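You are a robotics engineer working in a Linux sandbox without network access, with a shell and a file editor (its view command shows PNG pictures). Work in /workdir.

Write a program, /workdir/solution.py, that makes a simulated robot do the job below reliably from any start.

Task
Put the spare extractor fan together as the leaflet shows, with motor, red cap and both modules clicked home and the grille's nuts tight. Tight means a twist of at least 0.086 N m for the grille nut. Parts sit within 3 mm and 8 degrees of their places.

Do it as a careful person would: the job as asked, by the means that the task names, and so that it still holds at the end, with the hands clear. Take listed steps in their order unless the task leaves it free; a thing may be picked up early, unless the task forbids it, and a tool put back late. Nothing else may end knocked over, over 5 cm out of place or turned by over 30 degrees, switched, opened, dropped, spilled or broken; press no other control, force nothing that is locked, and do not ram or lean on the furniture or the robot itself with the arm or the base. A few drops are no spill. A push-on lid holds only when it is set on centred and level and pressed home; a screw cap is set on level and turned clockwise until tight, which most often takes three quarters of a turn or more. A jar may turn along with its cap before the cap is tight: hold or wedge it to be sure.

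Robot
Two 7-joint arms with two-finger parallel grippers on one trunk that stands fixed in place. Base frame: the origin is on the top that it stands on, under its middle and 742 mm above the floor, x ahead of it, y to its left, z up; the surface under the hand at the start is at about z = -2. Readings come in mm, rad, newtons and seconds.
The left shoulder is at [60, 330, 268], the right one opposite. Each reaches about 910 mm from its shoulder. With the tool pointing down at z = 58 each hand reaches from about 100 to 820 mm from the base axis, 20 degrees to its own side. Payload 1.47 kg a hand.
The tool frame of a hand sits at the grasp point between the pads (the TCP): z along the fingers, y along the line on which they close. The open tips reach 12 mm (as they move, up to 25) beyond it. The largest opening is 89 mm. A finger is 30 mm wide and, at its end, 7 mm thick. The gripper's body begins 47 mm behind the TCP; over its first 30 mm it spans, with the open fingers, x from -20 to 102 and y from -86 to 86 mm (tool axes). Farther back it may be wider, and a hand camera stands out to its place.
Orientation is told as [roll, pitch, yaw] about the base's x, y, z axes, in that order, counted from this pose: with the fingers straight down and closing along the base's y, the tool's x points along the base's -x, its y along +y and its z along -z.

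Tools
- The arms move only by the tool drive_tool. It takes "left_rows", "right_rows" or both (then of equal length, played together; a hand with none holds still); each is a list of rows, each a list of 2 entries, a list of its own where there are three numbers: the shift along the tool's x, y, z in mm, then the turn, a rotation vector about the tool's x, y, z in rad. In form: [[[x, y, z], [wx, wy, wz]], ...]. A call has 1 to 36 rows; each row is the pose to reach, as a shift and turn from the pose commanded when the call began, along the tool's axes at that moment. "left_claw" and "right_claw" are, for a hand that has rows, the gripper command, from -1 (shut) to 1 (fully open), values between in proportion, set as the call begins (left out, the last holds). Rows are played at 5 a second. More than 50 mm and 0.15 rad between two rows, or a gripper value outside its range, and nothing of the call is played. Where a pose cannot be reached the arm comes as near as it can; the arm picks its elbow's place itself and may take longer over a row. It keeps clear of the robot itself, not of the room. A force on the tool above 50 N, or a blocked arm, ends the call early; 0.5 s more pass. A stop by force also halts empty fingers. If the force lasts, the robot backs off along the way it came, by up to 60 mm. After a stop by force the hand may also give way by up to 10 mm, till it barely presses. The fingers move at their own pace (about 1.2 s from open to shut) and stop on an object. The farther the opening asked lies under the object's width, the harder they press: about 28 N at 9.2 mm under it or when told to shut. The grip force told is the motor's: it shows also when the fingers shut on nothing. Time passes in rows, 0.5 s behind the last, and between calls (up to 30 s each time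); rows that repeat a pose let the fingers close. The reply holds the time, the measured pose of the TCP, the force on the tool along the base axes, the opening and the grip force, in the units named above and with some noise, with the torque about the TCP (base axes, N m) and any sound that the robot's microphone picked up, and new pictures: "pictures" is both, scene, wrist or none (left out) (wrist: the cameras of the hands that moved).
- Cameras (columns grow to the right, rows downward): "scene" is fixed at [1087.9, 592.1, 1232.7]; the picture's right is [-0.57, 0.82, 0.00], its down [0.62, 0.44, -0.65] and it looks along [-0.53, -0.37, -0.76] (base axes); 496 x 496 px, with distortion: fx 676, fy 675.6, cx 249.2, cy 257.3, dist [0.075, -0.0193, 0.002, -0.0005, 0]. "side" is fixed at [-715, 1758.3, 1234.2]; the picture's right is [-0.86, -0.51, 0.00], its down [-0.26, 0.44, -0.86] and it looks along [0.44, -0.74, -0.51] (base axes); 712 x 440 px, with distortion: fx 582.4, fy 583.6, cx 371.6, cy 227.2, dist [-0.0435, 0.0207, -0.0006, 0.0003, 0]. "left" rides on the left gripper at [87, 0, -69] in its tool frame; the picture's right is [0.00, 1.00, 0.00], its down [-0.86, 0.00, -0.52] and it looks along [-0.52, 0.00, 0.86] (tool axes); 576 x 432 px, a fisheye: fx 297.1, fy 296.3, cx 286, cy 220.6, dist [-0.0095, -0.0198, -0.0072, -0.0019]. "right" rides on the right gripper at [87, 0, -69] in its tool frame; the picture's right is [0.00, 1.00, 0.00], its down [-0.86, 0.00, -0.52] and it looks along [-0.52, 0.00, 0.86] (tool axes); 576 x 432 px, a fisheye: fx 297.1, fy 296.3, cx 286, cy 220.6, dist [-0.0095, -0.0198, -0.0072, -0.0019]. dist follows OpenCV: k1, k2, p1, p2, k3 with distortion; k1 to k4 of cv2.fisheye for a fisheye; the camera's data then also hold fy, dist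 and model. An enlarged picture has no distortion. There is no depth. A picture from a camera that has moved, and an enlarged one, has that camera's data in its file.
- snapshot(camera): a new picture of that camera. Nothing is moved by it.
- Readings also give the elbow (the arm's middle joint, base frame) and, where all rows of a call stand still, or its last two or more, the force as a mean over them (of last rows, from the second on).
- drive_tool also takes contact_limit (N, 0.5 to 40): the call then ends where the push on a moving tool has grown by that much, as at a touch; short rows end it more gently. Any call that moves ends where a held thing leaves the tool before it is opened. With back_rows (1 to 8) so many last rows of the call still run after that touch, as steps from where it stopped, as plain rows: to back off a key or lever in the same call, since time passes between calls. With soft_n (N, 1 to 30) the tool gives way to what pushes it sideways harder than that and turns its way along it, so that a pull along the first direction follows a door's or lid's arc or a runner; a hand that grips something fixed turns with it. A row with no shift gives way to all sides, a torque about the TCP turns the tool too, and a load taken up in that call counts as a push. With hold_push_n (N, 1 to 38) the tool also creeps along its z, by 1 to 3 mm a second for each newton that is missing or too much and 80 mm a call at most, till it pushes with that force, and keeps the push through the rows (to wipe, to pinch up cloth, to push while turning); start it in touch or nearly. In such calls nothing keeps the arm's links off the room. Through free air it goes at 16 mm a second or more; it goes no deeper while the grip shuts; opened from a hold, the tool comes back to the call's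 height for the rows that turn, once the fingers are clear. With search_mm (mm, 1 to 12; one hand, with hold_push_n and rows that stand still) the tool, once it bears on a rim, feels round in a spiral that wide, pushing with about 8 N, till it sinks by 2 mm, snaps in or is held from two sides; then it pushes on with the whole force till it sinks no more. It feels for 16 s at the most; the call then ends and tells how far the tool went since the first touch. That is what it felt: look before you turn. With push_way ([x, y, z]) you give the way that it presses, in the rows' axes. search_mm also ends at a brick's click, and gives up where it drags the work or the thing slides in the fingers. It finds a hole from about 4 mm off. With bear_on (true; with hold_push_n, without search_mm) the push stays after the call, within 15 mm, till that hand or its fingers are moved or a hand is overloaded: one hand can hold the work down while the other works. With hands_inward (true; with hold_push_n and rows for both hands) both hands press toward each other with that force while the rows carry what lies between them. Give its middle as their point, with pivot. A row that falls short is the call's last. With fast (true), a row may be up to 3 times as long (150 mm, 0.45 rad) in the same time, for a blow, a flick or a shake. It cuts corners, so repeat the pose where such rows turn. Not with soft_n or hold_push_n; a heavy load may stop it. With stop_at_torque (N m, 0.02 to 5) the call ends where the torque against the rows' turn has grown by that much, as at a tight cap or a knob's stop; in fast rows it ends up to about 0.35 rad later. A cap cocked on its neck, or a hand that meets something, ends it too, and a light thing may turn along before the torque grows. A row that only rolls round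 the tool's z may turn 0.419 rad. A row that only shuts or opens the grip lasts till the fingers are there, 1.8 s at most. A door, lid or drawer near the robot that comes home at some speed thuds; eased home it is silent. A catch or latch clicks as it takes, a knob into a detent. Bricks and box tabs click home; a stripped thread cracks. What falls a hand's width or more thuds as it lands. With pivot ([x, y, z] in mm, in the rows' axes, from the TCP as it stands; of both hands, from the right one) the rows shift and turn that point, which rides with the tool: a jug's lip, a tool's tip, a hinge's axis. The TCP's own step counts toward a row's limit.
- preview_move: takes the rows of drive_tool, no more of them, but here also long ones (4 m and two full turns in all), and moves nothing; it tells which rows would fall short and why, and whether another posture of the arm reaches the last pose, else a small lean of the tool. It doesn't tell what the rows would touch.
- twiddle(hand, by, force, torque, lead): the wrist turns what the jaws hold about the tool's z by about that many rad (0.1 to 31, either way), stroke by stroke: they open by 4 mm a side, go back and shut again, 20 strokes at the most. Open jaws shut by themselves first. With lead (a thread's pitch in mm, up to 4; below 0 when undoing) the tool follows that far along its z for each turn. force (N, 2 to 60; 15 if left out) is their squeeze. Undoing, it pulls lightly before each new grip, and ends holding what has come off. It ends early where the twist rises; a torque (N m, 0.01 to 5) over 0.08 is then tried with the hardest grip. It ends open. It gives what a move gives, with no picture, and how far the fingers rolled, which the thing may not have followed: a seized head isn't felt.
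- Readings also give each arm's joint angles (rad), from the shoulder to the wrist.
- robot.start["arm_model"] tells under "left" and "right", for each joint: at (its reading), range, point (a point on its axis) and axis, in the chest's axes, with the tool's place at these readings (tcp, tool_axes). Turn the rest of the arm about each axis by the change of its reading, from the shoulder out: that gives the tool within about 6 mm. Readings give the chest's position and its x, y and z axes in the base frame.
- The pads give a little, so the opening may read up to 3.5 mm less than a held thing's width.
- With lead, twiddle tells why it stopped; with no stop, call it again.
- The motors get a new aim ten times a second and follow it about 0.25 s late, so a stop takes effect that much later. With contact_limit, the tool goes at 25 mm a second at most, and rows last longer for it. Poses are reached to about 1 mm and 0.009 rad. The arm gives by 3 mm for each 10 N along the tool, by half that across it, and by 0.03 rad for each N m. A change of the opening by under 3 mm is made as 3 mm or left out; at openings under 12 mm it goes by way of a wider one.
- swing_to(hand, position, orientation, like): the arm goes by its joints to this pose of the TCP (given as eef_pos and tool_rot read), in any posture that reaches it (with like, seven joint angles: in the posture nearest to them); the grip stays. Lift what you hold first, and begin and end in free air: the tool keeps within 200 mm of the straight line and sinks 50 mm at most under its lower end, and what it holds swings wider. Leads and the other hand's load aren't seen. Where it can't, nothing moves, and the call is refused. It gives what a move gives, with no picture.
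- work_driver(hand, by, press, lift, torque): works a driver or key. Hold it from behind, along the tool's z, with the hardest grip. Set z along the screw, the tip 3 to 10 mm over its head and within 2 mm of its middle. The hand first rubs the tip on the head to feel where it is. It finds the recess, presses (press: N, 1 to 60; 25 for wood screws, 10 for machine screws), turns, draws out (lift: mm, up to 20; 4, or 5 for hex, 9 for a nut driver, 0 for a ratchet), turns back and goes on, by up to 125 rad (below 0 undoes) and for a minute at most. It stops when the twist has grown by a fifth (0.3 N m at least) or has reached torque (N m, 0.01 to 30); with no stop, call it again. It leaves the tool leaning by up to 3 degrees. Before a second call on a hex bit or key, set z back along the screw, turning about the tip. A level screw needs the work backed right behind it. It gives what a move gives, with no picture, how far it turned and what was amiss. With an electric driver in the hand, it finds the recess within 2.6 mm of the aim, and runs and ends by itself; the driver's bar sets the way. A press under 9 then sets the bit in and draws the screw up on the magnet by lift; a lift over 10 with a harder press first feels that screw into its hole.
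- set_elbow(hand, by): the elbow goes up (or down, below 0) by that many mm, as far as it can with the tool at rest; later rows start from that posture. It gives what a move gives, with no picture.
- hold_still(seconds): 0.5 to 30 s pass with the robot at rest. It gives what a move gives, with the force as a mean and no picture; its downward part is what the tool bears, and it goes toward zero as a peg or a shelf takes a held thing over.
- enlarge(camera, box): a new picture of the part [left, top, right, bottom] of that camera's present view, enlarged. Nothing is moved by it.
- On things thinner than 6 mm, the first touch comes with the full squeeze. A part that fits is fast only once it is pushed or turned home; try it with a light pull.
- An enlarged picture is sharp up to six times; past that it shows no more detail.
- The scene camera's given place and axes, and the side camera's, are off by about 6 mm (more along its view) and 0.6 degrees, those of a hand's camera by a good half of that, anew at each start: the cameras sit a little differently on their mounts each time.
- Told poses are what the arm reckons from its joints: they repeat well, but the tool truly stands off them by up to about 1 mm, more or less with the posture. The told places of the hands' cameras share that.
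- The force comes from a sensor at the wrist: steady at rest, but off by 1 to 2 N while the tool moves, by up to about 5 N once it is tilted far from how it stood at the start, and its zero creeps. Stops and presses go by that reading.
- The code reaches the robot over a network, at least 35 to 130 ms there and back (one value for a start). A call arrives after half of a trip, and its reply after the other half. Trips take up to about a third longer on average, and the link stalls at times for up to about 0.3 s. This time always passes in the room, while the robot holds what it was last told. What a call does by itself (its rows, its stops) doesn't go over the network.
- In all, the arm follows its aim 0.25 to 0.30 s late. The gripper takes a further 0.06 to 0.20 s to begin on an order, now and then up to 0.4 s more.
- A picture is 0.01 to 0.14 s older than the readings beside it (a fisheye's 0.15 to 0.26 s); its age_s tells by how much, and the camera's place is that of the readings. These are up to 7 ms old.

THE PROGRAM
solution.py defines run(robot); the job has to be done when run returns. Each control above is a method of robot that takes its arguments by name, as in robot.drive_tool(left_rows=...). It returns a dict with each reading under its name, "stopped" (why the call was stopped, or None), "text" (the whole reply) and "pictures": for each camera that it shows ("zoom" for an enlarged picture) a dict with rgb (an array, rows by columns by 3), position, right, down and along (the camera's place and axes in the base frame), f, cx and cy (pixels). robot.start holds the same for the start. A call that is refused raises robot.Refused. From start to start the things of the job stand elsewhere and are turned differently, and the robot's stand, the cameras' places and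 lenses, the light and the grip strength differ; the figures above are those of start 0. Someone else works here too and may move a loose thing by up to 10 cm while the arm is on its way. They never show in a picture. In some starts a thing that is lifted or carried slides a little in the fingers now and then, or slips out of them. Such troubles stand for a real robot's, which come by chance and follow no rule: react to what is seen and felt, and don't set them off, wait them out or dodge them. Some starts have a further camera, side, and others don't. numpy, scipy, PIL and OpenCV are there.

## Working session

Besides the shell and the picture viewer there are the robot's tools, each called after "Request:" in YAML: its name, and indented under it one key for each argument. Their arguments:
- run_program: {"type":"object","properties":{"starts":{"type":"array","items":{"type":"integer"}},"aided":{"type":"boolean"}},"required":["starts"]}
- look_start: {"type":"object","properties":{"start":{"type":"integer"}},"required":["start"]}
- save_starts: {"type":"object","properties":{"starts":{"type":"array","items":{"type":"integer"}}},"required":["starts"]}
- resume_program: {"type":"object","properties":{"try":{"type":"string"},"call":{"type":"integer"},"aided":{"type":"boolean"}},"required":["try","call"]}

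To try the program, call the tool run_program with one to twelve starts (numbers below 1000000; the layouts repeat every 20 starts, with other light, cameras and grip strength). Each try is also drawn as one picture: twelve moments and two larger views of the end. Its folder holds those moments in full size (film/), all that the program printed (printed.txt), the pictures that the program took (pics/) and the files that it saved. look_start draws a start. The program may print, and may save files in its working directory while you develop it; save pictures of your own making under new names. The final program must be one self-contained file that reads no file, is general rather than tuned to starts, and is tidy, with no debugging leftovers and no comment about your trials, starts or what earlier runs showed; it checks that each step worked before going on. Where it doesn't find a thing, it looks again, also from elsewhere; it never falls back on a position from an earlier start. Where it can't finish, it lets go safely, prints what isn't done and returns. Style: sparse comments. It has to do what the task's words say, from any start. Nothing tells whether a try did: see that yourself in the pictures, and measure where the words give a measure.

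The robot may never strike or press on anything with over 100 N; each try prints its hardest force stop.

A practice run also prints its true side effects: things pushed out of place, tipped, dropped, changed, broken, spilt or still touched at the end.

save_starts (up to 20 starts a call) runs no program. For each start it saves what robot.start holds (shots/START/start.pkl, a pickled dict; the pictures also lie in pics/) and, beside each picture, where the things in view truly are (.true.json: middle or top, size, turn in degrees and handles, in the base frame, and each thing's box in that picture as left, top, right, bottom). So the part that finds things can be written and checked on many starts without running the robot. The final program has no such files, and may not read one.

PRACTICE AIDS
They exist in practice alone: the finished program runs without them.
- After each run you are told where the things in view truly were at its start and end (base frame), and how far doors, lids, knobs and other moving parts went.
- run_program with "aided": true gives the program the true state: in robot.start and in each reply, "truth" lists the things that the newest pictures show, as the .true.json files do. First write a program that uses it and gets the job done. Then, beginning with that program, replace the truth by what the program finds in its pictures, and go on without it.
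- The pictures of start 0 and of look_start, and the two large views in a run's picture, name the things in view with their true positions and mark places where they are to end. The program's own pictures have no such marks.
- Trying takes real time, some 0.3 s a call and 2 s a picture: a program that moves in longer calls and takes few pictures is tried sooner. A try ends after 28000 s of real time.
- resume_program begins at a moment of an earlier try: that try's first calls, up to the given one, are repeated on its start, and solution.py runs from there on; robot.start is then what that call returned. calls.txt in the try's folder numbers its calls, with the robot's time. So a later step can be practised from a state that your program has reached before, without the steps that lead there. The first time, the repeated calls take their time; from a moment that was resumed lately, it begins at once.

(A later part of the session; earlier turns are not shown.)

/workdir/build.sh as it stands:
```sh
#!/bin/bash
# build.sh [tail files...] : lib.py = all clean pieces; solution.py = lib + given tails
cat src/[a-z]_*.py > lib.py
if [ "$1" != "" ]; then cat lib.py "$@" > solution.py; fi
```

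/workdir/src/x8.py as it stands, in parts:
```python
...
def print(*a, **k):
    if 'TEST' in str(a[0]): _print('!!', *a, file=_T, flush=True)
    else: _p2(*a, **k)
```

View /workdir/v/m.png

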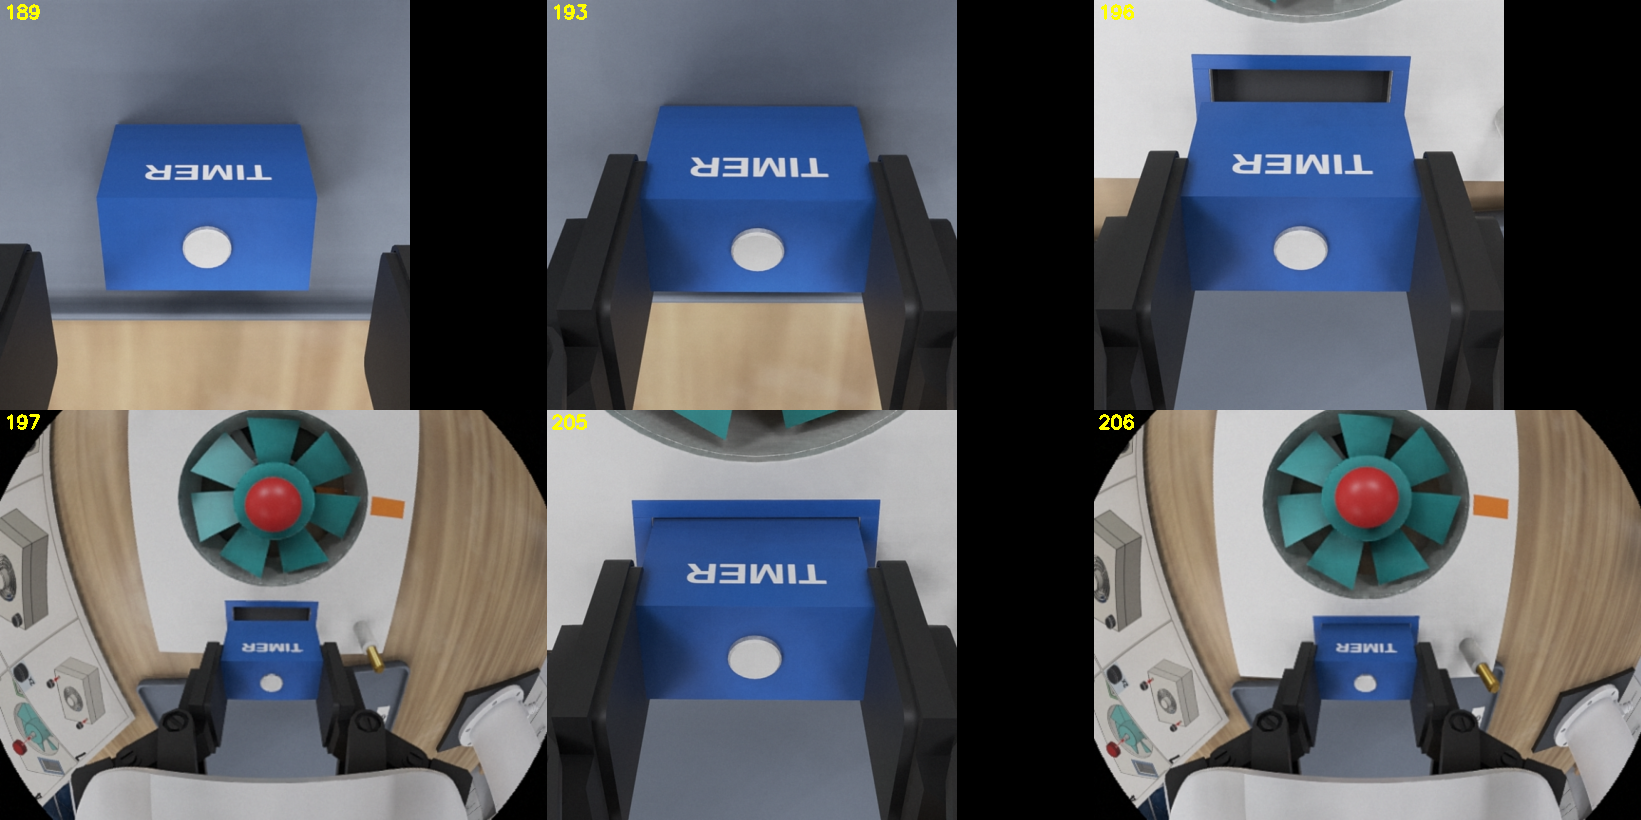

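```bash
cd /workdir && ./build.sh src/devtail.py && wc -l solution.py && cat s.sh tr.sh
```

```text
1530 solution.py
#!/bin/bash
python3 sm.py "$@" | grep -v "find_housing: f\|wall\|^$" | sed 's/STOP@\([0-9]*\)(force on the tool changed by a)/touch@\1/g; s/\(l\.[0-9]* \)\{3,\}/l... /g; s/ | p4:.*SNAP/ SNAP/; s/\(m1\.00 \|m\.[89][0-9] \)\+/m /g; s/p4:\/[0-9]N //' | cut -c1-250
#!/bin/bash
# tr.sh run from to : compact trace between call numbers
awk -v a=$2 -v b=$3 '/^[0-9]/{n=$1} n>=a && n<=b' runs/$1/trace.txt | sed -E 's/stopped in row ([0-9]+) \([a-z]+ hand\): (.{0,28}).*/STOP\1 \2/; s/ (left|right) joints allow[^]]*\]//; s/ head pan, tilt: \[[^]]*\]//; s/ stops so far: [0-9]+, the hardest at [0-9]+ N//; s/hold_push_n/push/; s/contact_limit/cl/; s/stop_at_torque/sat/; s/ rows=/r/; s/ t [0-9.]+//; s/preview_move.*(every row|fall short).*/preview \1/; s/ g -?0\.[0-9]//; s/ Tz -?0\.0[0-2]? / /' | cut -c1-${4:-190}
```

Request:
run_program:
  starts: [310,377,333,406]

```text
start 310: the program ran to its end; ended at 789 s after 481 calls; force stops 0; side effects: none; picture: runs/035_start310/film.png
truly, at the start (base frame, mm): spare fan housing middle [356.0, 33.0, 36.0], turned -97.0 degrees; fan impeller middle [437.0, 357.0, 6.0], turned -91.0 degrees; fan grille middle [395.0, -229.0, 17.0], turned -91.0 degrees; fan motor middle [314.0, 243.0, 26.0], turned -91.0 degrees; impeller cap middle [317.0, 313.0, 3.0], turned -91.0 degrees; timer module middle [318.0, 383.0, 13.0], turned -91.0 degrees; damp sensor module middle [436.0, 241.0, 13.0], turned -91.0 degrees; grille nut middle [272.0, -178.0, 3.0], turned -91.0 degrees; grille nut middle [271.0, -278.0, 3.0], turned -91.0 degrees; fan parts tray middle [377.0, 307.0, -3.0], turned -91.0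 degrees; fan cover tray middle [350.0, -229.0, -3.0], turned -91.0 degrees; fan leaflet middle [625.0, 32.0, 124.0], turned -93.0 degrees
truly, at the end (base frame, mm): spare fan housing middle [349.0, 33.0, 36.0], turned -100.0 degrees; fan impeller middle [349.0, 34.0, 38.0], turned -100.0 degrees; fan grille middle [348.0, 34.0, 63.0], turned -100.0 degrees; fan motor middle [346.0, 34.0, 26.0], turned -100.0 degrees; impeller cap middle [349.0, 33.0, 58.0], turned -101.0 degrees; timer module middle [362.0, 105.0, 45.0], turned -100.0 degrees; damp sensor module middle [335.0, -39.0, 45.0], turned -100.0 degrees; grille nut middle [308.0, 116.0, 77.0], turned -103.0 degrees; grille nut middle [389.0, -49.0, 77.0], turned -65.0 degrees; fan parts tray middle [377.0, 307.0, -3.0], turned -91.0 degrees; fan cover tray middle [350.0, -229.0, -3.0], turned -91.0 degrees
truly, parts that move: teal welcome box left outer wall turns from 90 (shut) to 0 (open) degrees: -0 at the start, -0 to -0 on the way, -0 at the end; teal welcome box left wall top turns from 90 (shut) to 0 (open) degrees: -0 at the start, -0 to -0 on the way, -0 at the end; teal welcome box left inner wall turns from 90 (shut) to 0 (open) degrees: -0 at the start, -0 to -0 on the way, -0 at the end
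The fan is put together.
wall 1214 cpu 14

start 377: the program ran to its end; ended at 773 s after 484 calls; force stops 0; side effects: none; picture: runs/035_start377/film.png
truly, at the start (base frame, mm): spare fan housing middle [315.0, -25.0, 40.0], turned -103.0 degrees; fan impeller middle [395.0, 293.0, 10.0], turned -88.0 degrees; fan grille middle [335.0, -292.0, 21.0], turned -82.0 degrees; fan motor middle [276.0, 174.0, 30.0], turned -88.0 degrees; impeller cap middle [276.0, 244.0, 7.0], turned -88.0 degrees; timer module middle [274.0, 314.0, 17.0], turned -88.0 degrees; damp sensor module middle [398.0, 177.0, 17.0], turned -88.0 degrees; grille nut middle [207.0, -259.0, 7.0], turned -82.0 degrees; grille nut middle [220.0, -358.0, 7.0], turned -82.0 degrees; fan leaflet middle [586.0, -43.0, 128.0], turned -94.0 degrees; fan cover tray middle [291.0, -298.0, 1.0], turned -82.0 degrees; fan parts tray middle [336.0, 240.0, 1.0], turned -88.0 degrees
truly, at the end (base frame, mm): spare fan housing middle [312.0, -24.0, 40.0], turned -106.0 degrees; fan impeller middle [312.0, -24.0, 43.0], turned -106.0 degrees; fan grille middle [312.0, -24.0, 67.0], turned -106.0 degrees; fan motor middle [310.0, -24.0, 31.0], turned -107.0 degrees; impeller cap middle [312.0, -24.0, 62.0], turned -90.0 degrees; timer module middle [333.0, 46.0, 49.0], turned -106.0 degrees; damp sensor module middle [291.0, -95.0, 49.0], turned -106.0 degrees; grille nut middle [280.0, 62.0, 81.0], turned -4.0 degrees; grille nut middle [344.0, -111.0, 81.0], turned -3.0 degrees; fan cover tray middle [291.0, -298.0, 1.0], turned -82.0 degrees; fan parts tray middle [336.0, 240.0, 1.0], turned -88.0 degrees
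truly, parts that move: teal welcome box left inner wall turns from 90 (shut) to 0 (open) degrees: -0 at the start, -0 to -0 on the way, -0 at the end
The fan is put together.
wall 1151 cpu 14

start 333: the program ran to its end; ended at 766 s after 468 calls; force stops 0; side effects: none; picture: runs/035_start333/film.png
truly, at the start (base frame, mm): spare fan housing middle [322.0, -41.0, 41.0], turned -89.0 degrees; fan impeller middle [371.0, 290.0, 11.0], turned -86.0 degrees; fan grille middle [402.0, -314.0, 22.0], turned -81.0 degrees; fan motor middle [258.0, 165.0, 31.0], turned -86.0 degrees; impeller cap middle [255.0, 235.0, 7.0], turned -86.0 degrees; timer module middle [250.0, 305.0, 17.0], turned -86.0 degrees; damp sensor module middle [380.0, 175.0, 17.0], turned -86.0 degrees; grille nut middle [272.0, -284.0, 8.0], turned -81.0 degrees; grille nut middle [288.0, -382.0, 8.0], turned -81.0 degrees; fan leaflet middle [602.0, -28.0, 128.0], turned -82.0 degrees; fan cover tray middle [357.0, -321.0, 2.0], turned -81.0 degrees; fan parts tray middle [315.0, 235.0, 2.0], turned -86.0 degrees
truly, at the end (base frame, mm): spare fan housing middle [322.0, -42.0, 41.0], turned -89.0 degrees; fan impeller middle [323.0, -42.0, 43.0], turned -89.0 degrees; fan grille middle [323.0, -43.0, 68.0], turned -89.0 degrees; fan motor middle [320.0, -42.0, 31.0], turned -89.0 degrees; impeller cap middle [322.0, -42.0, 62.0], turned -84.0 degrees; timer module middle [321.0, 31.0, 50.0], turned -89.0 degrees; damp sensor module middle [324.0, -115.0, 49.0], turned -89.0 degrees; grille nut middle [266.0, 31.0, 82.0], turned -30.0 degrees; grille nut middle [379.0, -115.0, 82.0], turned -56.0 degrees; fan cover tray middle [357.0, -321.0, 2.0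], turned -81.0 degrees; fan parts tray middle [315.0, 235.0, 2.0], turned -86.0 degrees
The fan is put together.
wall 1145 cpu 15

start 406: the program ran to its end; ended at 759 s after 476 calls; force stops 0; side effects: none; picture: runs/035_start406/film.png
truly, at the start (base frame, mm): spare fan housing middle [315.0, 93.0, 43.0], turned -95.0 degrees; fan impeller middle [424.0, 385.0, 13.0], turned -100.0 degrees; fan grille middle [337.0, -210.0, 24.0], turned -102.0 degrees; fan motor middle [283.0, 292.0, 33.0], turned -100.0 degrees; impeller cap middle [298.0, 361.0, 9.0], turned -100.0 degrees; timer module middle [310.0, 430.0, 19.0], turned -100.0 degrees; damp sensor module middle [404.0, 271.0, 19.0], turned -100.0 degrees; grille nut middle [227.0, -135.0, 10.0], turned -102.0 degrees; grille nut middle [206.0, -233.0, 10.0], turned -102.0 degrees; fan parts tray middle [356.0, 346.0, 4.0], turned -100.0 degrees; fan leaflet middle [596.0, 61.0, 130.0], turned -96.0 degrees; fan cover tray middle [293.0, -200.0, 4.0], turned -102.0 degrees
truly, at the end (base frame, mm): spare fan housing middle [316.0, 93.0, 43.0], turned -96.0 degrees; fan impeller middle [316.0, 94.0, 45.0], turned -98.0 degrees; fan grille middle [316.0, 93.0, 70.0], turned -96.0 degrees; fan motor middle [314.0, 93.0, 33.0], turned -96.0 degrees; impeller cap middle [316.0, 93.0, 64.0], turned -107.0 degrees; timer module middle [324.0, 166.0, 51.0], turned -96.0 degrees; damp sensor module middle [308.0, 21.0, 51.0], turned -96.0 degrees; grille nut middle [363.0, 14.0, 84.0], turned -117.0 degrees; grille nut middle [269.0, 173.0, 84.0], turned -14.0 degrees; fan parts tray middle [356.0, 346.0, 4.0], turned -100.0 degrees; fan cover tray middle [293.0, -200.0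, 4.0], turned -102.0 degrees
truly, parts that move: teal welcome box left inner wall turns from 90 (shut) to 0 (open) degrees: -0 at the start, -0 to -0 on the way, -0 at the end
Trying the damp sensor module again: the damp sensor module is not where it was.
The fan is put together.
wall 1107 cpu 15
```

```bash
cd /workdir && grep -h "# sits .*module" runs/0[23]*/trace.txt | awk '{n=NF; if ($(n-5)>-8 && $(n-5)<8 && $(n-4)>-8 && $(n-4)<8) print $3,$(n-7),$(n-5),$(n-4),$(n-3),$(n-2),$(n-1),$n}' | sort -k5 -n | awk '{printf "%s%s:%s ", substr($1,1,1), substr($2,1,1), $5} END{print ""}'; echo; grep -n "== insert left timer" runs/035_start310/trace.txt; awk '/== insert left timer/,/== fit right grille/' runs/035_start310/trace.txt | cut -c1-170
```

```text
dT:4.2 tT:4.9 dT:5.0 tT:5.1 tT:5.1 tT:5.3 tT:5.3 dT:5.6 tT:5.6 dT:5.7 dT:5.8 dF:5.9 tT:6.0 tT:6.0 dT:6.1 tT:6.3 tT:6.8 tT:6.8 tT:7.2 tT:7.2 tT:7.3 dT:7.4 tT:7.4 tT:8.1 dF:8.2 dT:8.2 dT:8.4 dT:8.4 dT:8.6 dT:8.6 tT:8.6 tT:8.6 dT:8.7 dT:8.7 dT:8.7 dT:8.7 dT:8.7 tT:8.7 tT:8.7 tT:8.7 dT:8.8 dT:8.8 dT:8.8 dT:8.8 dT:8.8 dT:8.8 dT:8.8 dT:8.8 tT:8.8 tT:8.8 tT:8.8 tT:8.9 tT:8.9 dT:9.0 dT:9.0 dT:9.0 dT:9.0 dT:9.0 dT:9.0 dT:9.0 dT:9.0 dT:9.0 dT:9.0 dT:9.1 dT:9.1 dT:9.1 tT:9.1 tT:9.1 dT:9.2 dT:9.2 dT:9.2 dT:9.2 dT:9.2 dT:9.2 dT:9.2 dT:9.2 dT:9.2 dT:9.2 dT:9.2 dT:9.2 dT:9.2 tT:9.2 tT:9.2 tT:9.2 tT:9.2 tT:9.2 tT:9.2 tT:9.2 dT:9.3 dT:9.3 dT:9.3 dT:9.3 dT:9.3 dT:9.3 dT:9.3 dT:9.3 dT:9.3 tT:9.3 tT:9.3 tT:9.3 tT:9.3 tT:9.3 dT:9.4 dT:9.4 dT:9.4 dT:9.4 dT:9.4 dT:9.4 tT:9.4 tT:9.4 tT:9.4 tT:9.4 tT:9.4 tT:9.4 tT:9.4 tT:9.4 tT:9.4 tT:9.4 tT:9.4 tT:9.4 tT:9.4 tT:9.4 tT:9.4 tT:9.4 tT:9.4 dT:9.5 dT:9.5 dT:9.5 dT:9.5 dT:9.5 dT:9.5 dT:9.5 dT:9.5 dT:9.5 tT:9.5 tT:9.5 tT:9.5 tT:9.5 tT:9.5 tT:9.5 tT:9.5 tT:9.5 tT:9.5 tT:9.5 tT:9.5 tT:9.5 tT:9.5 tT:9.5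 dT:9.6 dT:9.6 dT:9.6 tT:9.6 tT:9.6 tT:9.6 tT:9.6 tT:9.6 tT:9.6 tT:9.6 dT:9.7 dT:9.7 dT:9.7 dT:9.7 dT:9.7 dT:9.7 tT:9.7 tT:9.7 tT:9.7 tT:9.7 tT:9.7 tT:9.7 tT:9.7 tT:9.7 tT:9.7 tT:9.7 tT:9.7 tT:9.7 tT:9.7 dT:9.8 dT:9.8 dT:9.8 dT:9.8 dT:9.8 dT:9.8 tT:9.8 tT:9.8 tT:9.8 tT:9.8 tT:9.8 tT:9.8 dT:9.9 dT:9.9 dT:9.9 dT:9.9 dT:9.9 dT:9.9 dT:9.9 dT:9.9 dT:9.9 dT:9.9 dT:9.9 dT:9.9 dT:9.9 dT:9.9 dT:9.9 dT:9.9 dT:9.9 dT:9.9 dT:9.9 dT:9.9 dT:9.9 dT:9.9 tT:9.9 tT:9.9 tT:9.9 tT:9.9 tT:9.9 tT:9.9 tT:9.9 tT:9.9 tT:9.9 dT:10.0 dT:10.0 dT:10.0 dT:10.0 dT:10.0 dT:10.0 tF:10.0 dF:10.1 dF:10.1 dF:10.1 dF:10.1 tF:10.1 tF:10.1 tF:10.1 tF:10.1 tF:10.1 dF:10.2 dF:10.2 dF:10.2 dF:10.3 dF:10.3 tF:10.3 dF:10.4 dF:10.4 tF:10.4 dF:10.5 dF:10.5 tF:10.5 tF:10.5 dF:10.6 dF:10.8 tF:11.6 dF:12.4 dF:12.4 tF:12.4 tF:12.6 dF:12.7 dF:12.7 tF:12.7 tF:12.8 dF:13.1 dF:13.1 tF:13.2 tF:13.2 tF:13.2 tF:13.2 dF:13.3 dF:13.3 tF:13.3 tF:13.3 dF:13.4 dF:13.4 dF:13.4 dF:13.4 tF:13.4 dF:13.5 tF:13.5 dF:13.6 dF:13.6 dF:13.7 dF:13.7 dF:13.7 tF:13.7 tF:13.7 tF:13.8 tF:13.8 tF:13.8 tF:13.8 tF:13.8 dF:13.9 dF:13.9 dF:13.9 tF:13.9 tF:13.9 tF:13.9 dF:14.0 tF:14.0 tF:14.2 tF:14.2 dF:14.7 dF:15.0 dF:15.0 dF:16.2 dF:16.3 

243:== insert left timer module
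== insert left timer module
    fit 51 locate_housing housing 350.6 33.8 -8.2 0.0 0.0 -7.0 0.99
195 L  rows=27 > 359.8 105.8 102.1 | 0.003 0.01 1.452 F 0.46 0.33 -0.3 Tz 0.0 w 43.9 g 27.5 t 302.4
    fit 52 look_in_hand timer module 359.7 105.9 57.7 -0.1 0.0 -6.9 1.00
  # look_in_hand timer module 0.6 0.0 -44.4 0.5 -0.1 -90.0
    fit 53 locate_housing housing 351.7 34.5 -8.5 -0.1 0.0 -7.2 1.00
198 L  rows=3 > 361.3 107.1 94.1 | 0.002 0.012 1.443 F 0.26 -0.22 0.03 Tz 0.0 w 43.9 g 28.1 t 303.9
199 L  rows=2 contact_limit=5 > 361.4 107.1 89.2 | 0.002 0.012 1.443 F 0.3 0.1 0.2 Tz 0.0 w 43.9 g 27.8 t 305.0
200 L  rows=6 hold_push_n=4 > 360.7 106.8 83.2 | 0.003 0.01 1.443 F 0.35 0.99 2.22 Tz 0.02 w 43.9 g 27.5 t 306.8
201 L  rows=6 hold_push_n=4 > 360.9 106.8 81.7 | 0.002 0.01 1.443 F -0.23 1.31 2.82 Tz 0.0 w 43.9 g 28.1 t 308.6
  # sits timer module True rel 0.1 0.0 9.8 -0.1 -0.0 -0.2
  # sits timer module True rel 0.1 0.0 9.8 -0.1 -0.0 -0.2
  # sits timer module True rel 0.1 0.0 9.8 -0.1 -0.0 -0.2
202 L  rows=6 hold_push_n=15 > 360.9 106.7 77.0 | -0.007 0.017 1.443 F 0.49 0.96 12.31 Tz 0.02 w 43.9 g 27.5 t 310.5
203 L  rows=6 hold_push_n=1 > 361.1 106.5 77.0 | 0.0 0.012 1.443 F 0.29 -0.02 1.18 Tz 0.0 w 43.9 g 27.9 t 312.3
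204 L  rows=1 claw=0.26 > 361.2 106.5 77.0 | 0.004 0.005 1.443 F 0.2 0.06 0.37 Tz 0.0 w 55.9 g 0.0 t 313.5
== click_home left timer module
205 L  rows=5 > 361.1 107.1 101.0 | 0.004 0.0 1.441 F 0.18 0.02 0.26 Tz 0.0 w 55.9 g 0.2 t 315.2
206 L  rows=1 claw=-0.69 > 361.1 107.1 100.9 | 0.004 0.0 1.441 F 0.15 0.0 0.25 Tz 0.0 w 14.4 g 0.1 t 316.6
207 L  rows=6 hold_push_n=4 > 361.3 107.1 91.7 | 0.004 0.0 1.441 F 0.37 -0.17 0.22 Tz 0.01 w 14.4 g 0.1 t 318.4
208 L  rows=6 hold_push_n=4 > 361.7 106.8 90.5 | 0.004 0.0 1.441 F -0.56 0.53 3.65 Tz 0.0 w 13.9 g 0.0 t 320.3
209 L  rows=6 hold_push_n=15 > 361.4 107.0 90.1 | -0.004 0.004 1.443 F -0.31 1.14 14.83 Tz 0.01 w 14.4 g 0.0 t 322.1
210 L  rows=2 > 361.3 107.1 89.8 | -0.004 0.004 1.443 F -0.8 1.6 17.1 Tz 0.0 w 14.4 g 0.1 t 323.1
211 L  rows=2 > 360.9 107.2 89.8 | -0.007 0.005 1.443 F 0.5 1.4 16.7 Tz 0.0 w 13.9 g 0.0 t 324.2
212 L  rows=2 > 361.1 107.2 89.3 | -0.007 0.005 1.443 F -0.6 2.5 20.4 Tz 0.01 w 14.4 g 0.4 t 325.2
213 L  rows=2 > 361.0 107.4 89.3 | -0.009 0.007 1.443 F -0.3 1.0 20.4 Tz 0.01 w 14.4 g 0.5 t 326.2
214 L  rows=2 > 361.0 107.4 89.0 | -0.009 0.007 1.442 F -0.8 1.4 22.1 Tz -0.01 w 14.4 g 1.1 t 327.3
215 L  rows=2 > 360.7 107.3 85.5 | -0.009 0.007 1.442 F 0.6 0.1 17.6 Tz 0.01 w 14.4 g 0.4 t 328.3 heard: snap
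216 L  rows=6 hold_push_n=1 > 361.1 106.6 86.7 | 0.003 0.0 1.442 F -0.06 0.65 1.54 Tz 0.0 w 14.4 g 0.1 t 330.1
217 L  rows=5 > 361.3 106.6 189.7 | 0.002 -0.003 1.443 F 0.16 0.08 0.52 Tz 0.0 w 14.4 g 0.1 t 331.8
218 L  rows=16 > 329.0 419.4 299.9 | -0.45 0.351 0.506 F 0.24 0.26 0.29 Tz -0.04 w 14.4 g 0.0 t 335.6
== fit right grille
```

```bash
cd /workdir && cat > solution.py <<'EOF'
def run(robot):
    print('\n'.join(l for l in robot.start['text'].split('\n') if not l.startswith(('right_', 'chest', 'head'))))
    t = robot.start.get('truth')
    if t: print(t)
EOF
echo ok
```

```text
ok
```

Request:
resume_program:
  try: "034_start310"
  call: 202

```text
start 310: the program ran to its end; ended at 315 s after 0 calls; force stops 0; side effects: fan timer is still touched; picture: runs/036_start310/film.png
truly, at the start (base frame, mm): spare fan housing middle [356.0, 33.0, 36.0], turned -97.0 degrees; fan impeller middle [437.0, 357.0, 6.0], turned -91.0 degrees; fan grille middle [395.0, -229.0, 17.0], turned -91.0 degrees; fan motor middle [314.0, 243.0, 26.0], turned -91.0 degrees; impeller cap middle [317.0, 313.0, 3.0], turned -91.0 degrees; timer module middle [318.0, 383.0, 13.0], turned -91.0 degrees; damp sensor module middle [436.0, 241.0, 13.0], turned -91.0 degrees; grille nut middle [272.0, -178.0, 3.0], turned -91.0 degrees; grille nut middle [271.0, -278.0, 3.0], turned -91.0 degrees; fan parts tray middle [377.0, 307.0, -3.0], turned -91.0 degrees; fan cover tray middle [350.0, -229.0, -3.0], turned -91.0 degrees; fan leaflet middle [625.0, 32.0, 124.0], turned -93.0 degrees
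truly, at the end (base frame, mm): spare fan housing middle [352.0, 36.0, 36.0], turned -96.0 degrees; fan impeller middle [352.0, 36.0, 38.0], turned -96.0 degrees; fan grille middle [395.0, -229.0, 17.0], turned -91.0 degrees; fan motor middle [350.0, 36.0, 26.0], turned -96.0 degrees; impeller cap middle [352.0, 36.0, 58.0], turned -97.0 degrees; timer module middle [361.0, 108.0, 50.0], turned -97.0 degrees; damp sensor module middle [344.0, -37.0, 45.0], turned -96.0 degrees; grille nut middle [272.0, -178.0, 3.0], turned -91.0 degrees; grille nut middle [271.0, -278.0, 3.0], turned -91.0 degrees; fan parts tray middle [377.0, 307.0, -3.0], turned -91.0 degrees; fan leaflet middle [625.0, 32.0, 124.0], turned -93.0 degrees; fan cover tray middle [350.0, -229.0, -3.0], turned -91.0 degrees
truly, parts that move: teal welcome box left outer wall turns from 90 (shut) to 0 (open) degrees: -0 at the start, -0 to -0 on the way, -0 at the end; teal welcome box left wall top turns from 90 (shut) to 0 (open) degrees: -0 at the start, -0 to -0 on the way, -0 at the end; teal welcome box left inner wall turns from 90 (shut) to 0 (open) degrees: -0 at the start, -0 to -0 on the way, -0 at the end
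time: 314.6
left_eef_pos: [361.6, 107.9, 77.7]
left_tool_rot: [0.026, -0.018, 1.456]
left_wrist_force: [0.1, -0.2, 1.5]
left_mean force: [0.29, -0.07, 6.95]
left_wrist_torque: [-0.01, 0.01, 0.0]
left_width: 43.9
left_grasp_force: 27.6
left_joint angles: [0.831, -0.024, -0.197, 2.55, -0.01, 0.646, -1.042]
left_elbow: [97.9, 303.9, 562.0]
left joints allow a turn about the tool's z of: [1.92, -4.014]
the left tool went since the first touch: [-1.3, 4.0, -8.2]
stopped in row 6 (left hand): it sank and bears again, or is held from two sides; the commanded pose is now the measured one
```

Request:
resume_program:
  try: "034_start310"
  call: 208

```text
start 310: the program ran to its end; ended at 325 s after 0 calls; force stops 0; side effects: fan timer is still touched; fan sensor does not stay where it was left; picture: runs/037_start310/film.png
truly, at the start (base frame, mm): spare fan housing middle [356.0, 33.0, 36.0], turned -97.0 degrees; fan impeller middle [437.0, 357.0, 6.0], turned -91.0 degrees; fan grille middle [395.0, -229.0, 17.0], turned -91.0 degrees; fan motor middle [314.0, 243.0, 26.0], turned -91.0 degrees; impeller cap middle [317.0, 313.0, 3.0], turned -91.0 degrees; timer module middle [318.0, 383.0, 13.0], turned -91.0 degrees; damp sensor module middle [436.0, 241.0, 13.0], turned -91.0 degrees; grille nut middle [272.0, -178.0, 3.0], turned -91.0 degrees; grille nut middle [271.0, -278.0, 3.0], turned -91.0 degrees; fan parts tray middle [377.0, 307.0, -3.0], turned -91.0 degrees; fan cover tray middle [350.0, -229.0, -3.0], turned -91.0 degrees; fan leaflet middle [625.0, 32.0, 124.0], turned -93.0 degrees
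truly, at the end (base frame, mm): spare fan housing middle [253.0, -9.0, 259.0], turned -180.0 degrees; fan impeller middle [254.0, -9.0, 261.0], turned -180.0 degrees; fan grille middle [395.0, -229.0, 17.0], turned -91.0 degrees; impeller cap middle [254.0, -9.0, 280.0], turned 179.0 degrees; timer module middle [328.0, -9.0, 273.0], turned -180.0 degrees; damp sensor module middle [180.0, -9.0, 269.0], turned -180.0 degrees; grille nut middle [272.0, -178.0, 3.0], turned -91.0 degrees; grille nut middle [271.0, -278.0, 3.0], turned -91.0 degrees; fan cover tray middle [350.0, -229.0, -3.0], turned -91.0 degrees; fan leaflet middle [625.0, 32.0, 124.0], turned -93.0 degrees; fan parts tray middle [377.0, 307.0, -3.0], turned -91.0 degrees
time: 325.2
left_eef_pos: [333.7, -8.8, 300.0]
left_tool_rot: [-0.009, 0.176, 0.0]
left_wrist_force: [0.2, -0.2, -5.1]
left_mean force: [0.18, -0.24, -5.06]
left_wrist_torque: [0.04, -0.4, -0.01]
left_width: 43.9
left_grasp_force: 27.6
left_joint angles: [1.026, -0.058, -0.201, 1.883, 0.126, 1.431, -2.34]
left_elbow: [86.9, 305.9, 564.0]
left joints allow a turn about the tool's z of: [0.698, -5.411]
```

```bash
cd /workdir && for r in 035_start310 035_start377 035_start406; do awk '/^== insert/{name=$4; f=1; next} f&&/^[0-9]/{for(i=1;i<=NF;i++) if($i=="F") printf "%s %s; ", name, $(i+3); f=0} END{print ""}' runs/$r/trace.txt; done; cat runs/034_start377/printed.txt runs/034_start406/printed.txt; head -3 runs/034_start377/calls.txt; awk '{ if ($4!="drive_tool") printf "%s%s ", toupper(substr($4,1,1)), $1; else printf "%.1f ", $2-t; t=$2 } END{print ""}' runs/034_start377/calls.txt; grep -v "drive_tool$\|enlarge$\|snapshot$\|preview_move$" runs/034_start377/calls.txt
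```

```text
motor -1.08; impeller -0.12; red 0.21; damp -0.16; timer -0.3; grille 0.03; first -0.38; second -0.48; 
motor -1.46; impeller -0.25; red 0.04; damp -0.46; timer -0.08; grille -0.31; first 0.26; second 0.34; 
motor -1.02; impeller -0.06; red 0.04; damp 0.07; timer 0.01; grille -0.68; first 1.0; second 0.32; 
The fan is put together.
Trying the damp sensor module again: the damp sensor module did not click home.
The fan is put together.
1 3.4 s drive_tool
2 6.4 s drive_tool
3 6.5 s snapshot
3.4 3.0 S3 2.3 S5 E6 3.4 E8 3.8 E10 3.9 E12 4.5 2.5 1.8 1.8 1.6 S18 4.5 4.0 E21 3.8 E23 3.8 E25 6.3 2.7 1.8 1.8 1.6 S31 7.9 2.8 S34 2.2 S36 E37 P38 2.7 E40 1.7 E42 1.3 2.6 1.4 E46 E47 5.1 E49 S50 1.2 2.2 1.9 1.8 1.8 1.8 1.8 1.3 1.6 1.4 1.8 1.9 1.8 1.0 1.0 1.1 1.0 1.0 1.1 1.0 1.5 1.5 1.8 2.8 S75 2.3 S77 E78 P79 2.7 E81 1.9 E83 1.2 1.3 1.4 E87 E88 7.1 E90 S91 1.3 0.8 1.8 1.8 1.9 1.8 1.8 1.3 1.6 2.9 S102 2.3 S104 E105 P106 2.9 E108 1.8 E110 1.3 1.4 1.4 E114 E115 6.3 E117 S118 1.2 0.9 1.8 1.8 1.8 1.8 1.3 1.6 1.4 1.8 1.8 1.8 1.1 1.0 1.1 1.0 1.0 1.1 1.0 1.8 1.7 3.2 S141 2.3 S143 E144 P145 2.6 E147 1.9 E149 1.5 1.4 1.4 E153 E154 6.8 E156 S157 1.3 0.8 1.8 1.8 1.9 1.8 1.8 1.4 1.7 1.4 1.8 1.8 1.8 1.1 1.0 1.0 1.0 1.1 1.0 1.0 1.2 1.8 1.6 3.2 S182 2.2 S184 E185 P186 4.2 E188 1.9 E190 1.2 1.5 1.4 E194 E195 6.0 E197 S198 1.3 1.0 1.8 1.8 1.9 1.8 1.2 1.7 1.6 1.8 1.8 1.8 1.1 1.0 1.0 1.0 1.0 1.0 1.1 1.0 1.5 1.8 1.6 3.9 4.0 S224 2.2 S226 E227 P228 5.6 E230 1.9 E232 1.3 1.4 1.4 S236 3.8 E238 6.5 S240 E241 1.3 1.8 1.8 1.8 1.8 1.8 1.3 1.6 3.0 6.9 S252 2.3 S254 E255 P256 4.7 E258 1.9 E260 1.2 1.5 1.4 E264 E265 7.3 E267 S268 1.3 1.1 1.8 1.8 4.4 1.9 1.2 2.2 E277 2.2 0.8 1.6 6.4 1.9 1.2 2.1 0.8 1.4 2.0 1.2 2.0 0.9 1.4 2.0 1.3 2.0 0.8 1.2 2.0 1.1 2.0 0.8 1.5 2.1 1.0 2.1 0.8 1.4 2.0 1.0 2.1 0.8 1.4 2.0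 1.3 2.0 0.8 1.4 2.8 2.1 2.1 0.8 1.6 2.9 2.0 2.0 0.9 1.2 2.9 2.0 2.2 0.8 1.4 2.1 1.2 2.0 0.8 1.2 2.1 1.2 2.0 0.8 1.4 6.5 1.8 1.0 2.2 0.8 1.6 6.4 1.9 1.2 2.0 0.8 1.4 4.2 1.4 1.1 1.1 1.0 1.8 1.2 1.7 E362 1.4 3.3 S365 2.3 S367 E368 P369 5.2 E371 3.2 E373 1.3 1.4 1.4 E377 E378 6.7 E380 S381 1.3 1.0 1.8 1.8 4.6 1.8 1.2 2.0 E390 2.3 0.8 1.6 6.4 1.8 1.3 2.0 0.8 1.4 2.1 1.2 2.0 0.8 1.4 2.1 1.2 2.1 0.8 1.4 2.1 1.2 2.0 0.8 1.5 2.0 1.2 2.0 0.9 1.4 2.8 1.2 2.0 0.9 1.4 2.0 1.3 2.0 0.8 1.2 2.1 1.2 2.1 0.8 1.4 2.4 1.7 2.0 0.8 1.2 2.1 1.2 2.0 0.8 1.5 2.0 1.2 2.0 0.9 1.4 2.0 1.0 2.1 0.8 1.4 6.4 1.8 1.3 2.0 0.8 1.4 6.6 1.8 1.2 2.0 0.9 1.4 3.8 1.4 1.0 1.1 1.0 1.0 1.8 1.3 1.6 E476 1.4 0.9 1.2 1.6 1.2 1.2 3.5 
```

```bash
cd /workdir && awk '{ if ($4!="drive_tool") printf "%s%s ", toupper(substr($4,1,1)), $1; else printf "%.1f ", $2-t; t=$2 } $1==260{exit} END{print ""}' runs/034_start406/calls.txt
```

```text
2.8 2.4 S3 2.2 S5 E6 3.8 E8 3.7 E10 3.8 E12 4.6 2.5 1.8 1.8 1.6 S18 5.0 3.6 E21 3.8 E23 3.8 E25 6.4 2.8 1.8 1.8 1.6 S31 7.9 3.0 S34 2.2 S36 E37 P38 5.7 E40 1.7 E42 1.2 2.6 1.4 E46 E47 5.2 E49 S50 1.2 2.2 1.8 1.8 1.8 1.7 1.8 1.0 1.6 1.4 1.8 1.8 1.8 1.8 1.8 6.8 S67 2.2 S69 E70 P71 3.0 E73 1.8 E75 1.2 1.2 1.4 E79 E80 6.7 E82 S83 1.3 0.8 1.8 1.8 1.7 1.8 1.8 1.2 1.6 4.0 S94 2.2 S96 E97 P98 3.6 E100 1.9 E102 1.3 1.3 1.4 E106 E107 6.1 E109 S110 1.2 1.0 1.8 1.8 1.8 1.7 1.2 1.6 1.4 1.8 1.8 1.8 1.8 1.6 3.9 S126 2.2 S128 E129 P130 4.0 E132 1.8 E134 1.3 1.4 1.3 E138 E139 6.7 E141 S142 1.3 0.9 1.8 1.8 4.9 1.8 1.7 1.2 1.6 1.4 1.8 1.8 1.8 1.0 1.5 1.6 1.0 1.8 1.2 1.5 4.8 S164 2.2 S166 P167 3.8 E169 P170 7.8 1.2 E173 P174 6.7 E176 25.6 2.0 1.7 1.8 1.8 1.0 1.0 1.0 1.0 1.8 1.5 5.0 S189 2.2 S191 E192 P193 4.0 E195 1.8 E197 1.2 1.4 1.2 E201 E202 6.1 E204 S205 1.2 1.0 1.8 1.8 1.8 1.9 1.2 1.6 1.5 1.8 1.8 1.8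 1.0 1.0 1.0 0.9 1.0 1.0 1.0 1.0 1.0 1.9 1.5 3.8 3.0 S231 2.2 S233 E234 P235 2.9 E237 1.8 E239 1.2 1.4 1.4 S243 3.8 E245 6.9 S247 E248 1.2 2.0 1.8 1.8 1.8 1.8 1.2 1.5 2.6 3.2 S259 2.2 
```

Request:
resume_program:
  try: "034_start377"
  call: 71

```text
start 377: the program ran to its end; ended at 125 s after 0 calls; force stops 0; side effects: fan motor is still touched; picture: runs/038_start377/film.png
truly, at the start (base frame, mm): spare fan housing middle [315.0, -25.0, 40.0], turned -103.0 degrees; fan impeller middle [395.0, 293.0, 10.0], turned -88.0 degrees; fan grille middle [335.0, -292.0, 21.0], turned -82.0 degrees; fan motor middle [276.0, 174.0, 30.0], turned -88.0 degrees; impeller cap middle [276.0, 244.0, 7.0], turned -88.0 degrees; timer module middle [274.0, 314.0, 17.0], turned -88.0 degrees; damp sensor module middle [398.0, 177.0, 17.0], turned -88.0 degrees; grille nut middle [207.0, -259.0, 7.0], turned -82.0 degrees; grille nut middle [220.0, -358.0, 7.0], turned -82.0 degrees; fan leaflet middle [586.0, -43.0, 128.0], turned -94.0 degrees; fan cover tray middle [291.0, -298.0, 1.0], turned -82.0 degrees; fan parts tray middle [336.0, 240.0, 1.0], turned -88.0 degrees
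truly, at the end (base frame, mm): spare fan housing middle [316.0, -24.0, 40.0], turned -103.0 degrees; fan impeller middle [395.0, 293.0, 10.0], turned -88.0 degrees; fan grille middle [335.0, -292.0, 21.0], turned -82.0 degrees; fan motor middle [314.0, -24.0, 31.0], turned -103.0 degrees; impeller cap middle [276.0, 244.0, 7.0], turned -88.0 degrees; timer module middle [274.0, 314.0, 17.0], turned -88.0 degrees; damp sensor module middle [398.0, 177.0, 17.0], turned -88.0 degrees; grille nut middle [207.0, -259.0, 7.0], turned -82.0 degrees; grille nut middle [220.0, -358.0, 7.0], turned -82.0 degrees; fan leaflet middle [586.0, -43.0, 128.0], turned -94.0 degrees; fan parts tray middle [336.0, 240.0, 1.0], turned -88.0 degrees; fan cover tray middle [291.0, -298.0, 1.0], turned -82.0 degrees
truly, parts that move: teal welcome box left inner wall turns from 90 (shut) to 0 (open) degrees: -0 at the start, -0 to -0 on the way, -0 at the end
time: 124.7
left_eef_pos: [316.1, -23.6, 54.5]
left_tool_rot: [-0.004, -0.009, -0.229]
left_wrist_force: [0.2, 4.6, 30.5]
left_wrist_torque: [0.4, 0.23, -0.32]
left_width: 21.6
left_grasp_force: 3.2
left_joint angles: [1.019, 0.192, -0.073, 2.375, 0.021, 0.567, -2.44]
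left_elbow: [119.0, 241.0, 546.0]
left joints allow a turn about the tool's z of: [0.698, -6.283]
heard: snap
```

Request:
resume_program:
  try: "034_start406"
  call: 159

```text
start 406: the program ran to its end; ended at 260 s after 0 calls; force stops 0; side effects: fan sensor is still touched; picture: runs/039_start406/film.png
truly, at the start (base frame, mm): spare fan housing middle [315.0, 93.0, 43.0], turned -95.0 degrees; fan impeller middle [424.0, 385.0, 13.0], turned -100.0 degrees; fan grille middle [337.0, -210.0, 24.0], turned -102.0 degrees; fan motor middle [283.0, 292.0, 33.0], turned -100.0 degrees; impeller cap middle [298.0, 361.0, 9.0], turned -100.0 degrees; timer module middle [310.0, 430.0, 19.0], turned -100.0 degrees; damp sensor module middle [404.0, 271.0, 19.0], turned -100.0 degrees; grille nut middle [227.0, -135.0, 10.0], turned -102.0 degrees; grille nut middle [206.0, -233.0, 10.0], turned -102.0 degrees; fan parts tray middle [356.0, 346.0, 4.0], turned -100.0 degrees; fan leaflet middle [596.0, 61.0, 130.0], turned -96.0 degrees; fan cover tray middle [293.0, -200.0, 4.0], turned -102.0 degrees
truly, at the end (base frame, mm): spare fan housing middle [315.0, 95.0, 43.0], turned -95.0 degrees; fan impeller middle [315.0, 95.0, 45.0], turned -94.0 degrees; fan grille middle [337.0, -210.0, 24.0], turned -102.0 degrees; fan motor middle [313.0, 95.0, 33.0], turned -95.0 degrees; impeller cap middle [315.0, 95.0, 64.0], turned -105.0 degrees; timer module middle [310.0, 430.0, 19.0], turned -100.0 degrees; damp sensor module middle [310.0, 22.0, 55.0], turned -94.0 degrees; grille nut middle [227.0, -135.0, 10.0], turned -102.0 degrees; grille nut middle [206.0, -233.0, 10.0], turned -102.0 degrees; fan cover tray middle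 [293.0, -200.0, 4.0], turned -102.0 degrees; fan leaflet middle [596.0, 61.0, 130.0], turned -96.0 degrees; guest washing tub middle [517.0, 8.0, -157.0], turned -73.0 degrees; fan parts tray middle [356.0, 346.0, 4.0], turned -100.0 degrees
truly, parts that move: teal welcome box left inner wall turns from 90 (shut) to 0 (open) degrees: -0 at the start, -0 to -0 on the way, -0 at the end
time: 260.0
left_eef_pos: [310.4, 17.8, 95.9]
left_tool_rot: [-0.007, 0.0, 1.492]
left_wrist_force: [-0.5, 0.0, 1.9]
left_wrist_torque: [0.1, 0.03, 0.0]
left_width: 14.3
left_grasp_force: 0.4
left_joint angles: [0.621, -0.014, 0.276, 2.482, -0.002, 0.668, -0.75]
left_elbow: [89.0, 290.9, 562.0]
left joints allow a turn about the tool's z of: [2.269, -3.665]
stopped in row 1 (left hand): the held thing left the tool; the commanded pose is now the measured one
```

Request:
resume_program:
  try: "034_start377"
  call: 72

```text
start 377: the program ran to its end; ended at 126 s after 0 calls; force stops 0; side effects: fan motor is still touched; picture: runs/040_start377/film.png
truly, at the start (base frame, mm): spare fan housing middle [315.0, -25.0, 40.0], turned -103.0 degrees; fan impeller middle [395.0, 293.0, 10.0], turned -88.0 degrees; fan grille middle [335.0, -292.0, 21.0], turned -82.0 degrees; fan motor middle [276.0, 174.0, 30.0], turned -88.0 degrees; impeller cap middle [276.0, 244.0, 7.0], turned -88.0 degrees; timer module middle [274.0, 314.0, 17.0], turned -88.0 degrees; damp sensor module middle [398.0, 177.0, 17.0], turned -88.0 degrees; grille nut middle [207.0, -259.0, 7.0], turned -82.0 degrees; grille nut middle [220.0, -358.0, 7.0], turned -82.0 degrees; fan leaflet middle [586.0, -43.0, 128.0], turned -94.0 degrees; fan cover tray middle [291.0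, -298.0, 1.0], turned -82.0 degrees; fan parts tray middle [336.0, 240.0, 1.0], turned -88.0 degrees
truly, at the end (base frame, mm): spare fan housing middle [315.0, -24.0, 40.0], turned -103.0 degrees; fan impeller middle [395.0, 293.0, 10.0], turned -88.0 degrees; fan grille middle [335.0, -292.0, 21.0], turned -82.0 degrees; fan motor middle [313.0, -24.0, 31.0], turned -103.0 degrees; impeller cap middle [276.0, 244.0, 7.0], turned -88.0 degrees; timer module middle [274.0, 314.0, 17.0], turned -88.0 degrees; damp sensor module middle [398.0, 177.0, 17.0], turned -88.0 degrees; grille nut middle [207.0, -259.0, 7.0], turned -82.0 degrees; grille nut middle [220.0, -358.0, 7.0], turned -82.0 degrees; fan leaflet middle [586.0, -43.0, 128.0], turned -94.0 degrees; fan parts tray middle [336.0, 240.0, 1.0], turned -88.0 degrees; fan cover tray middle [291.0, -298.0, 1.0], turned -82.0 degrees
time: 126.2
left_eef_pos: [314.0, -24.4, 55.1]
left_tool_rot: [-0.002, 0.0, -0.234]
left_wrist_force: [0.5, -0.5, 1.2]
left_mean force: [-1.09, 1.03, 4.14]
left_wrist_torque: [0.0, 0.04, 0.01]
left_width: 19.5
left_grasp_force: 0.0
left_joint angles: [1.014, 0.19, -0.065, 2.372, 0.024, 0.578, -2.443]
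left_elbow: [119.0, 241.0, 546.1]
left joints allow a turn about the tool's z of: [0.698, -6.283]
stopped in row 5 (left hand): the held thing left the tool; the commanded pose is now the measured one
```

```bash
cd /workdir && grep -h "heard: snap" -B1 -A1 runs/03[0-5]*/trace.txt | grep -v "^--" | grep "^[0-9]" | awk '{for(i=1;i<=NF;i++) if($i=="F") f=$(i+3); if ($0~/snap/) printf "%s>%s ", p, f; p=f} END{print ""}'; grep -l "force on the tool" runs/0[23]*/trace.txt | wc -l; grep -h "above 50\|the hardest at" runs/0[23]*/trace.txt | grep stopped | cut -c1-260 | grep -v "changed by\|torque" | head
```

```text
17.7>19.6 13.96>15.5 23.3>19.7 15.7>10.5 18.7>22.2 18.5>18.3 22.8>17.5 24.4>18.3 19.4>19.6 1.25>13.73 23.0>19.5 26.7>21.1 19.5>20.1 14.02>16.5 22.3>17.3 20.0>14.9 25.2>29.9 23.6>23.9 21.2>15.8 21.9>16.0 28.5>27.6 1.25>13.91 25.6>20.1 21.5>17.4 18.3>21.3 1.2>15.09 26.1>20.7 26.4>21.6 23.0>23.6 16.1>16.7 23.1>19.0 20.7>15.8 18.3>21.7 22.6>23.0 16.3>12.8 28.4>23.3 26.6>26.2 19.6>19.7 19.0>14.3 18.2>13.6 19.5>19.8 22.8>23.6 21.0>14.1 28.8>22.8 17.9>18.8 25.1>25.3 28.5>24.8 13.0>12.9 20.3>22.6 18.5>18.3 23.2>17.2 28.7>22.6 25.1>28.0 15.0>14.4 26.0>20.1 22.1>16.7 14.88>13.9 19.5>21.3 26.0>21.9 20.6>16.5 16.9>17.3 16.8>16.6 20.8>15.6 14.2>14.1 21.5>21.8 0.58>13.45 27.3>23.2 23.2>17.7 21.8>22.7 17.8>18.4 17.2>13.3 18.1>13.9 16.4>17.2 22.1>22.4 28.2>23.1 25.1>19.1 17.2>17.4 16.2>16.0 25.0>20.7 16.4>12.2 25.2>25.6 26.8>27.5 25.9>19.7 18.3>13.6 14.92>16.1 19.7>20.2 24.3>17.9 21.1>15.6 22.6>23.2 23.3>25.4 28.0>23.5 20.9>15.7 23.1>24.3 1.2>14.21 19.9>13.9 25.5>20.5 4.4>14.43 20.2>19.4 19.0>15.1 26.6>20.8 17.9>20.0 24.2>25.2 15.7>13.2 17.8>13.1 22.3>22.2 18.4>18.0 16.9>13.8 24.9>20.7 25.0>26.2 26.5>28.4 21.4>17.6 26.6>21.4 20.0>19.9 25.5>25.3 14.58>13.4 19.5>14.8 26.4>24.2 0.4>14.58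 14.28>11.4 28.9>24.0 26.1>27.7 2.26>14.24 26.5>21.1 24.3>21.1 25.0>26.2 26.2>27.1 21.1>15.0 28.9>23.9 25.1>24.5 24.5>24.9 24.8>19.4 22.1>17.6 14.44>14.7 24.4>24.9 22.8>17.9 17.3>15.5 27.2>29.1 25.3>25.7 25.3>20.0 27.4>23.5 3.81>14.32 0.51>13.96 25.1>19.0 29.5>22.4 
70
```

Request:
resume_program:
  try: "034_start377"
  call: 219

```text
start 377: the program ran to its end; ended at 324 s after 0 calls; force stops 0; side effects: fan case is still touched; picture: runs/041_start377/film.png
truly, at the start (base frame, mm): spare fan housing middle [315.0, -25.0, 40.0], turned -103.0 degrees; fan impeller middle [395.0, 293.0, 10.0], turned -88.0 degrees; fan grille middle [335.0, -292.0, 21.0], turned -82.0 degrees; fan motor middle [276.0, 174.0, 30.0], turned -88.0 degrees; impeller cap middle [276.0, 244.0, 7.0], turned -88.0 degrees; timer module middle [274.0, 314.0, 17.0], turned -88.0 degrees; damp sensor module middle [398.0, 177.0, 17.0], turned -88.0 degrees; grille nut middle [207.0, -259.0, 7.0], turned -82.0 degrees; grille nut middle [220.0, -358.0, 7.0], turned -82.0 degrees; fan leaflet middle [586.0, -43.0, 128.0], turned -94.0 degrees; fan cover tray middle [291.0, -298.0, 1.0], turned -82.0 degrees; fan parts tray middle [336.0, 240.0, 1.0], turned -88.0 degrees
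truly, at the end (base frame, mm): spare fan housing middle [315.0, -23.0, 40.0], turned -104.0 degrees; fan impeller middle [315.0, -22.0, 42.0], turned -108.0 degrees; fan grille middle [335.0, -292.0, 21.0], turned -82.0 degrees; fan motor middle [313.0, -22.0, 30.0], turned -104.0 degrees; impeller cap middle [315.0, -23.0, 62.0], turned -87.0 degrees; timer module middle [270.0, 314.0, 17.0], turned -89.0 degrees; damp sensor module middle [297.0, -93.0, 52.0], turned -103.0 degrees; grille nut middle [207.0, -259.0, 7.0], turned -82.0 degrees; grille nut middle [220.0, -358.0, 7.0], turned -82.0 degrees; fan parts tray middle [336.0, 240.0, 1.0], turned -88.0 degrees; fan leaflet middle [586.0, -43.0, 128.0], turned -94.0 degrees; fan cover tray middle [291.0, -298.0, 1.0], turned -82.0 degrees
truly, parts that move: teal welcome box left inner wall turns from 90 (shut) to 0 (open) degrees: -0 at the start, -0 to -0 on the way, -0 at the end
time: 323.9
left_eef_pos: [328.5, 52.0, 70.5]
left_tool_rot: [0.0, -0.012, 1.358]
left_wrist_force: [-3.6, 2.0, 34.5]
left_wrist_torque: [0.43, 0.32, 0.09]
left_width: 14.8
left_grasp_force: 1.5
left_joint angles: [0.503, 0.021, 0.302, 2.536, -0.03, 0.595, -0.955]
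left_elbow: [102.0, 289.0, 560.0]
left joints allow a turn about the tool's z of: [2.094, -4.014]
```

```bash
cd /workdir && grep -h "held thing left" runs/0[23]*/trace.txt | cut -c1-150 | awk '{print $2,$3,$4,$5}' | sed 's/rows=[0-9]*//; s/> [0-9.]*//' | sort | uniq -c
```

```text
      3 L  
      1 L  claw=-0.73 >
      8 L  hold_push_n=1 >
      2 R  
      1 R  claw=-0.06 >
      1 Trying the first nut
```

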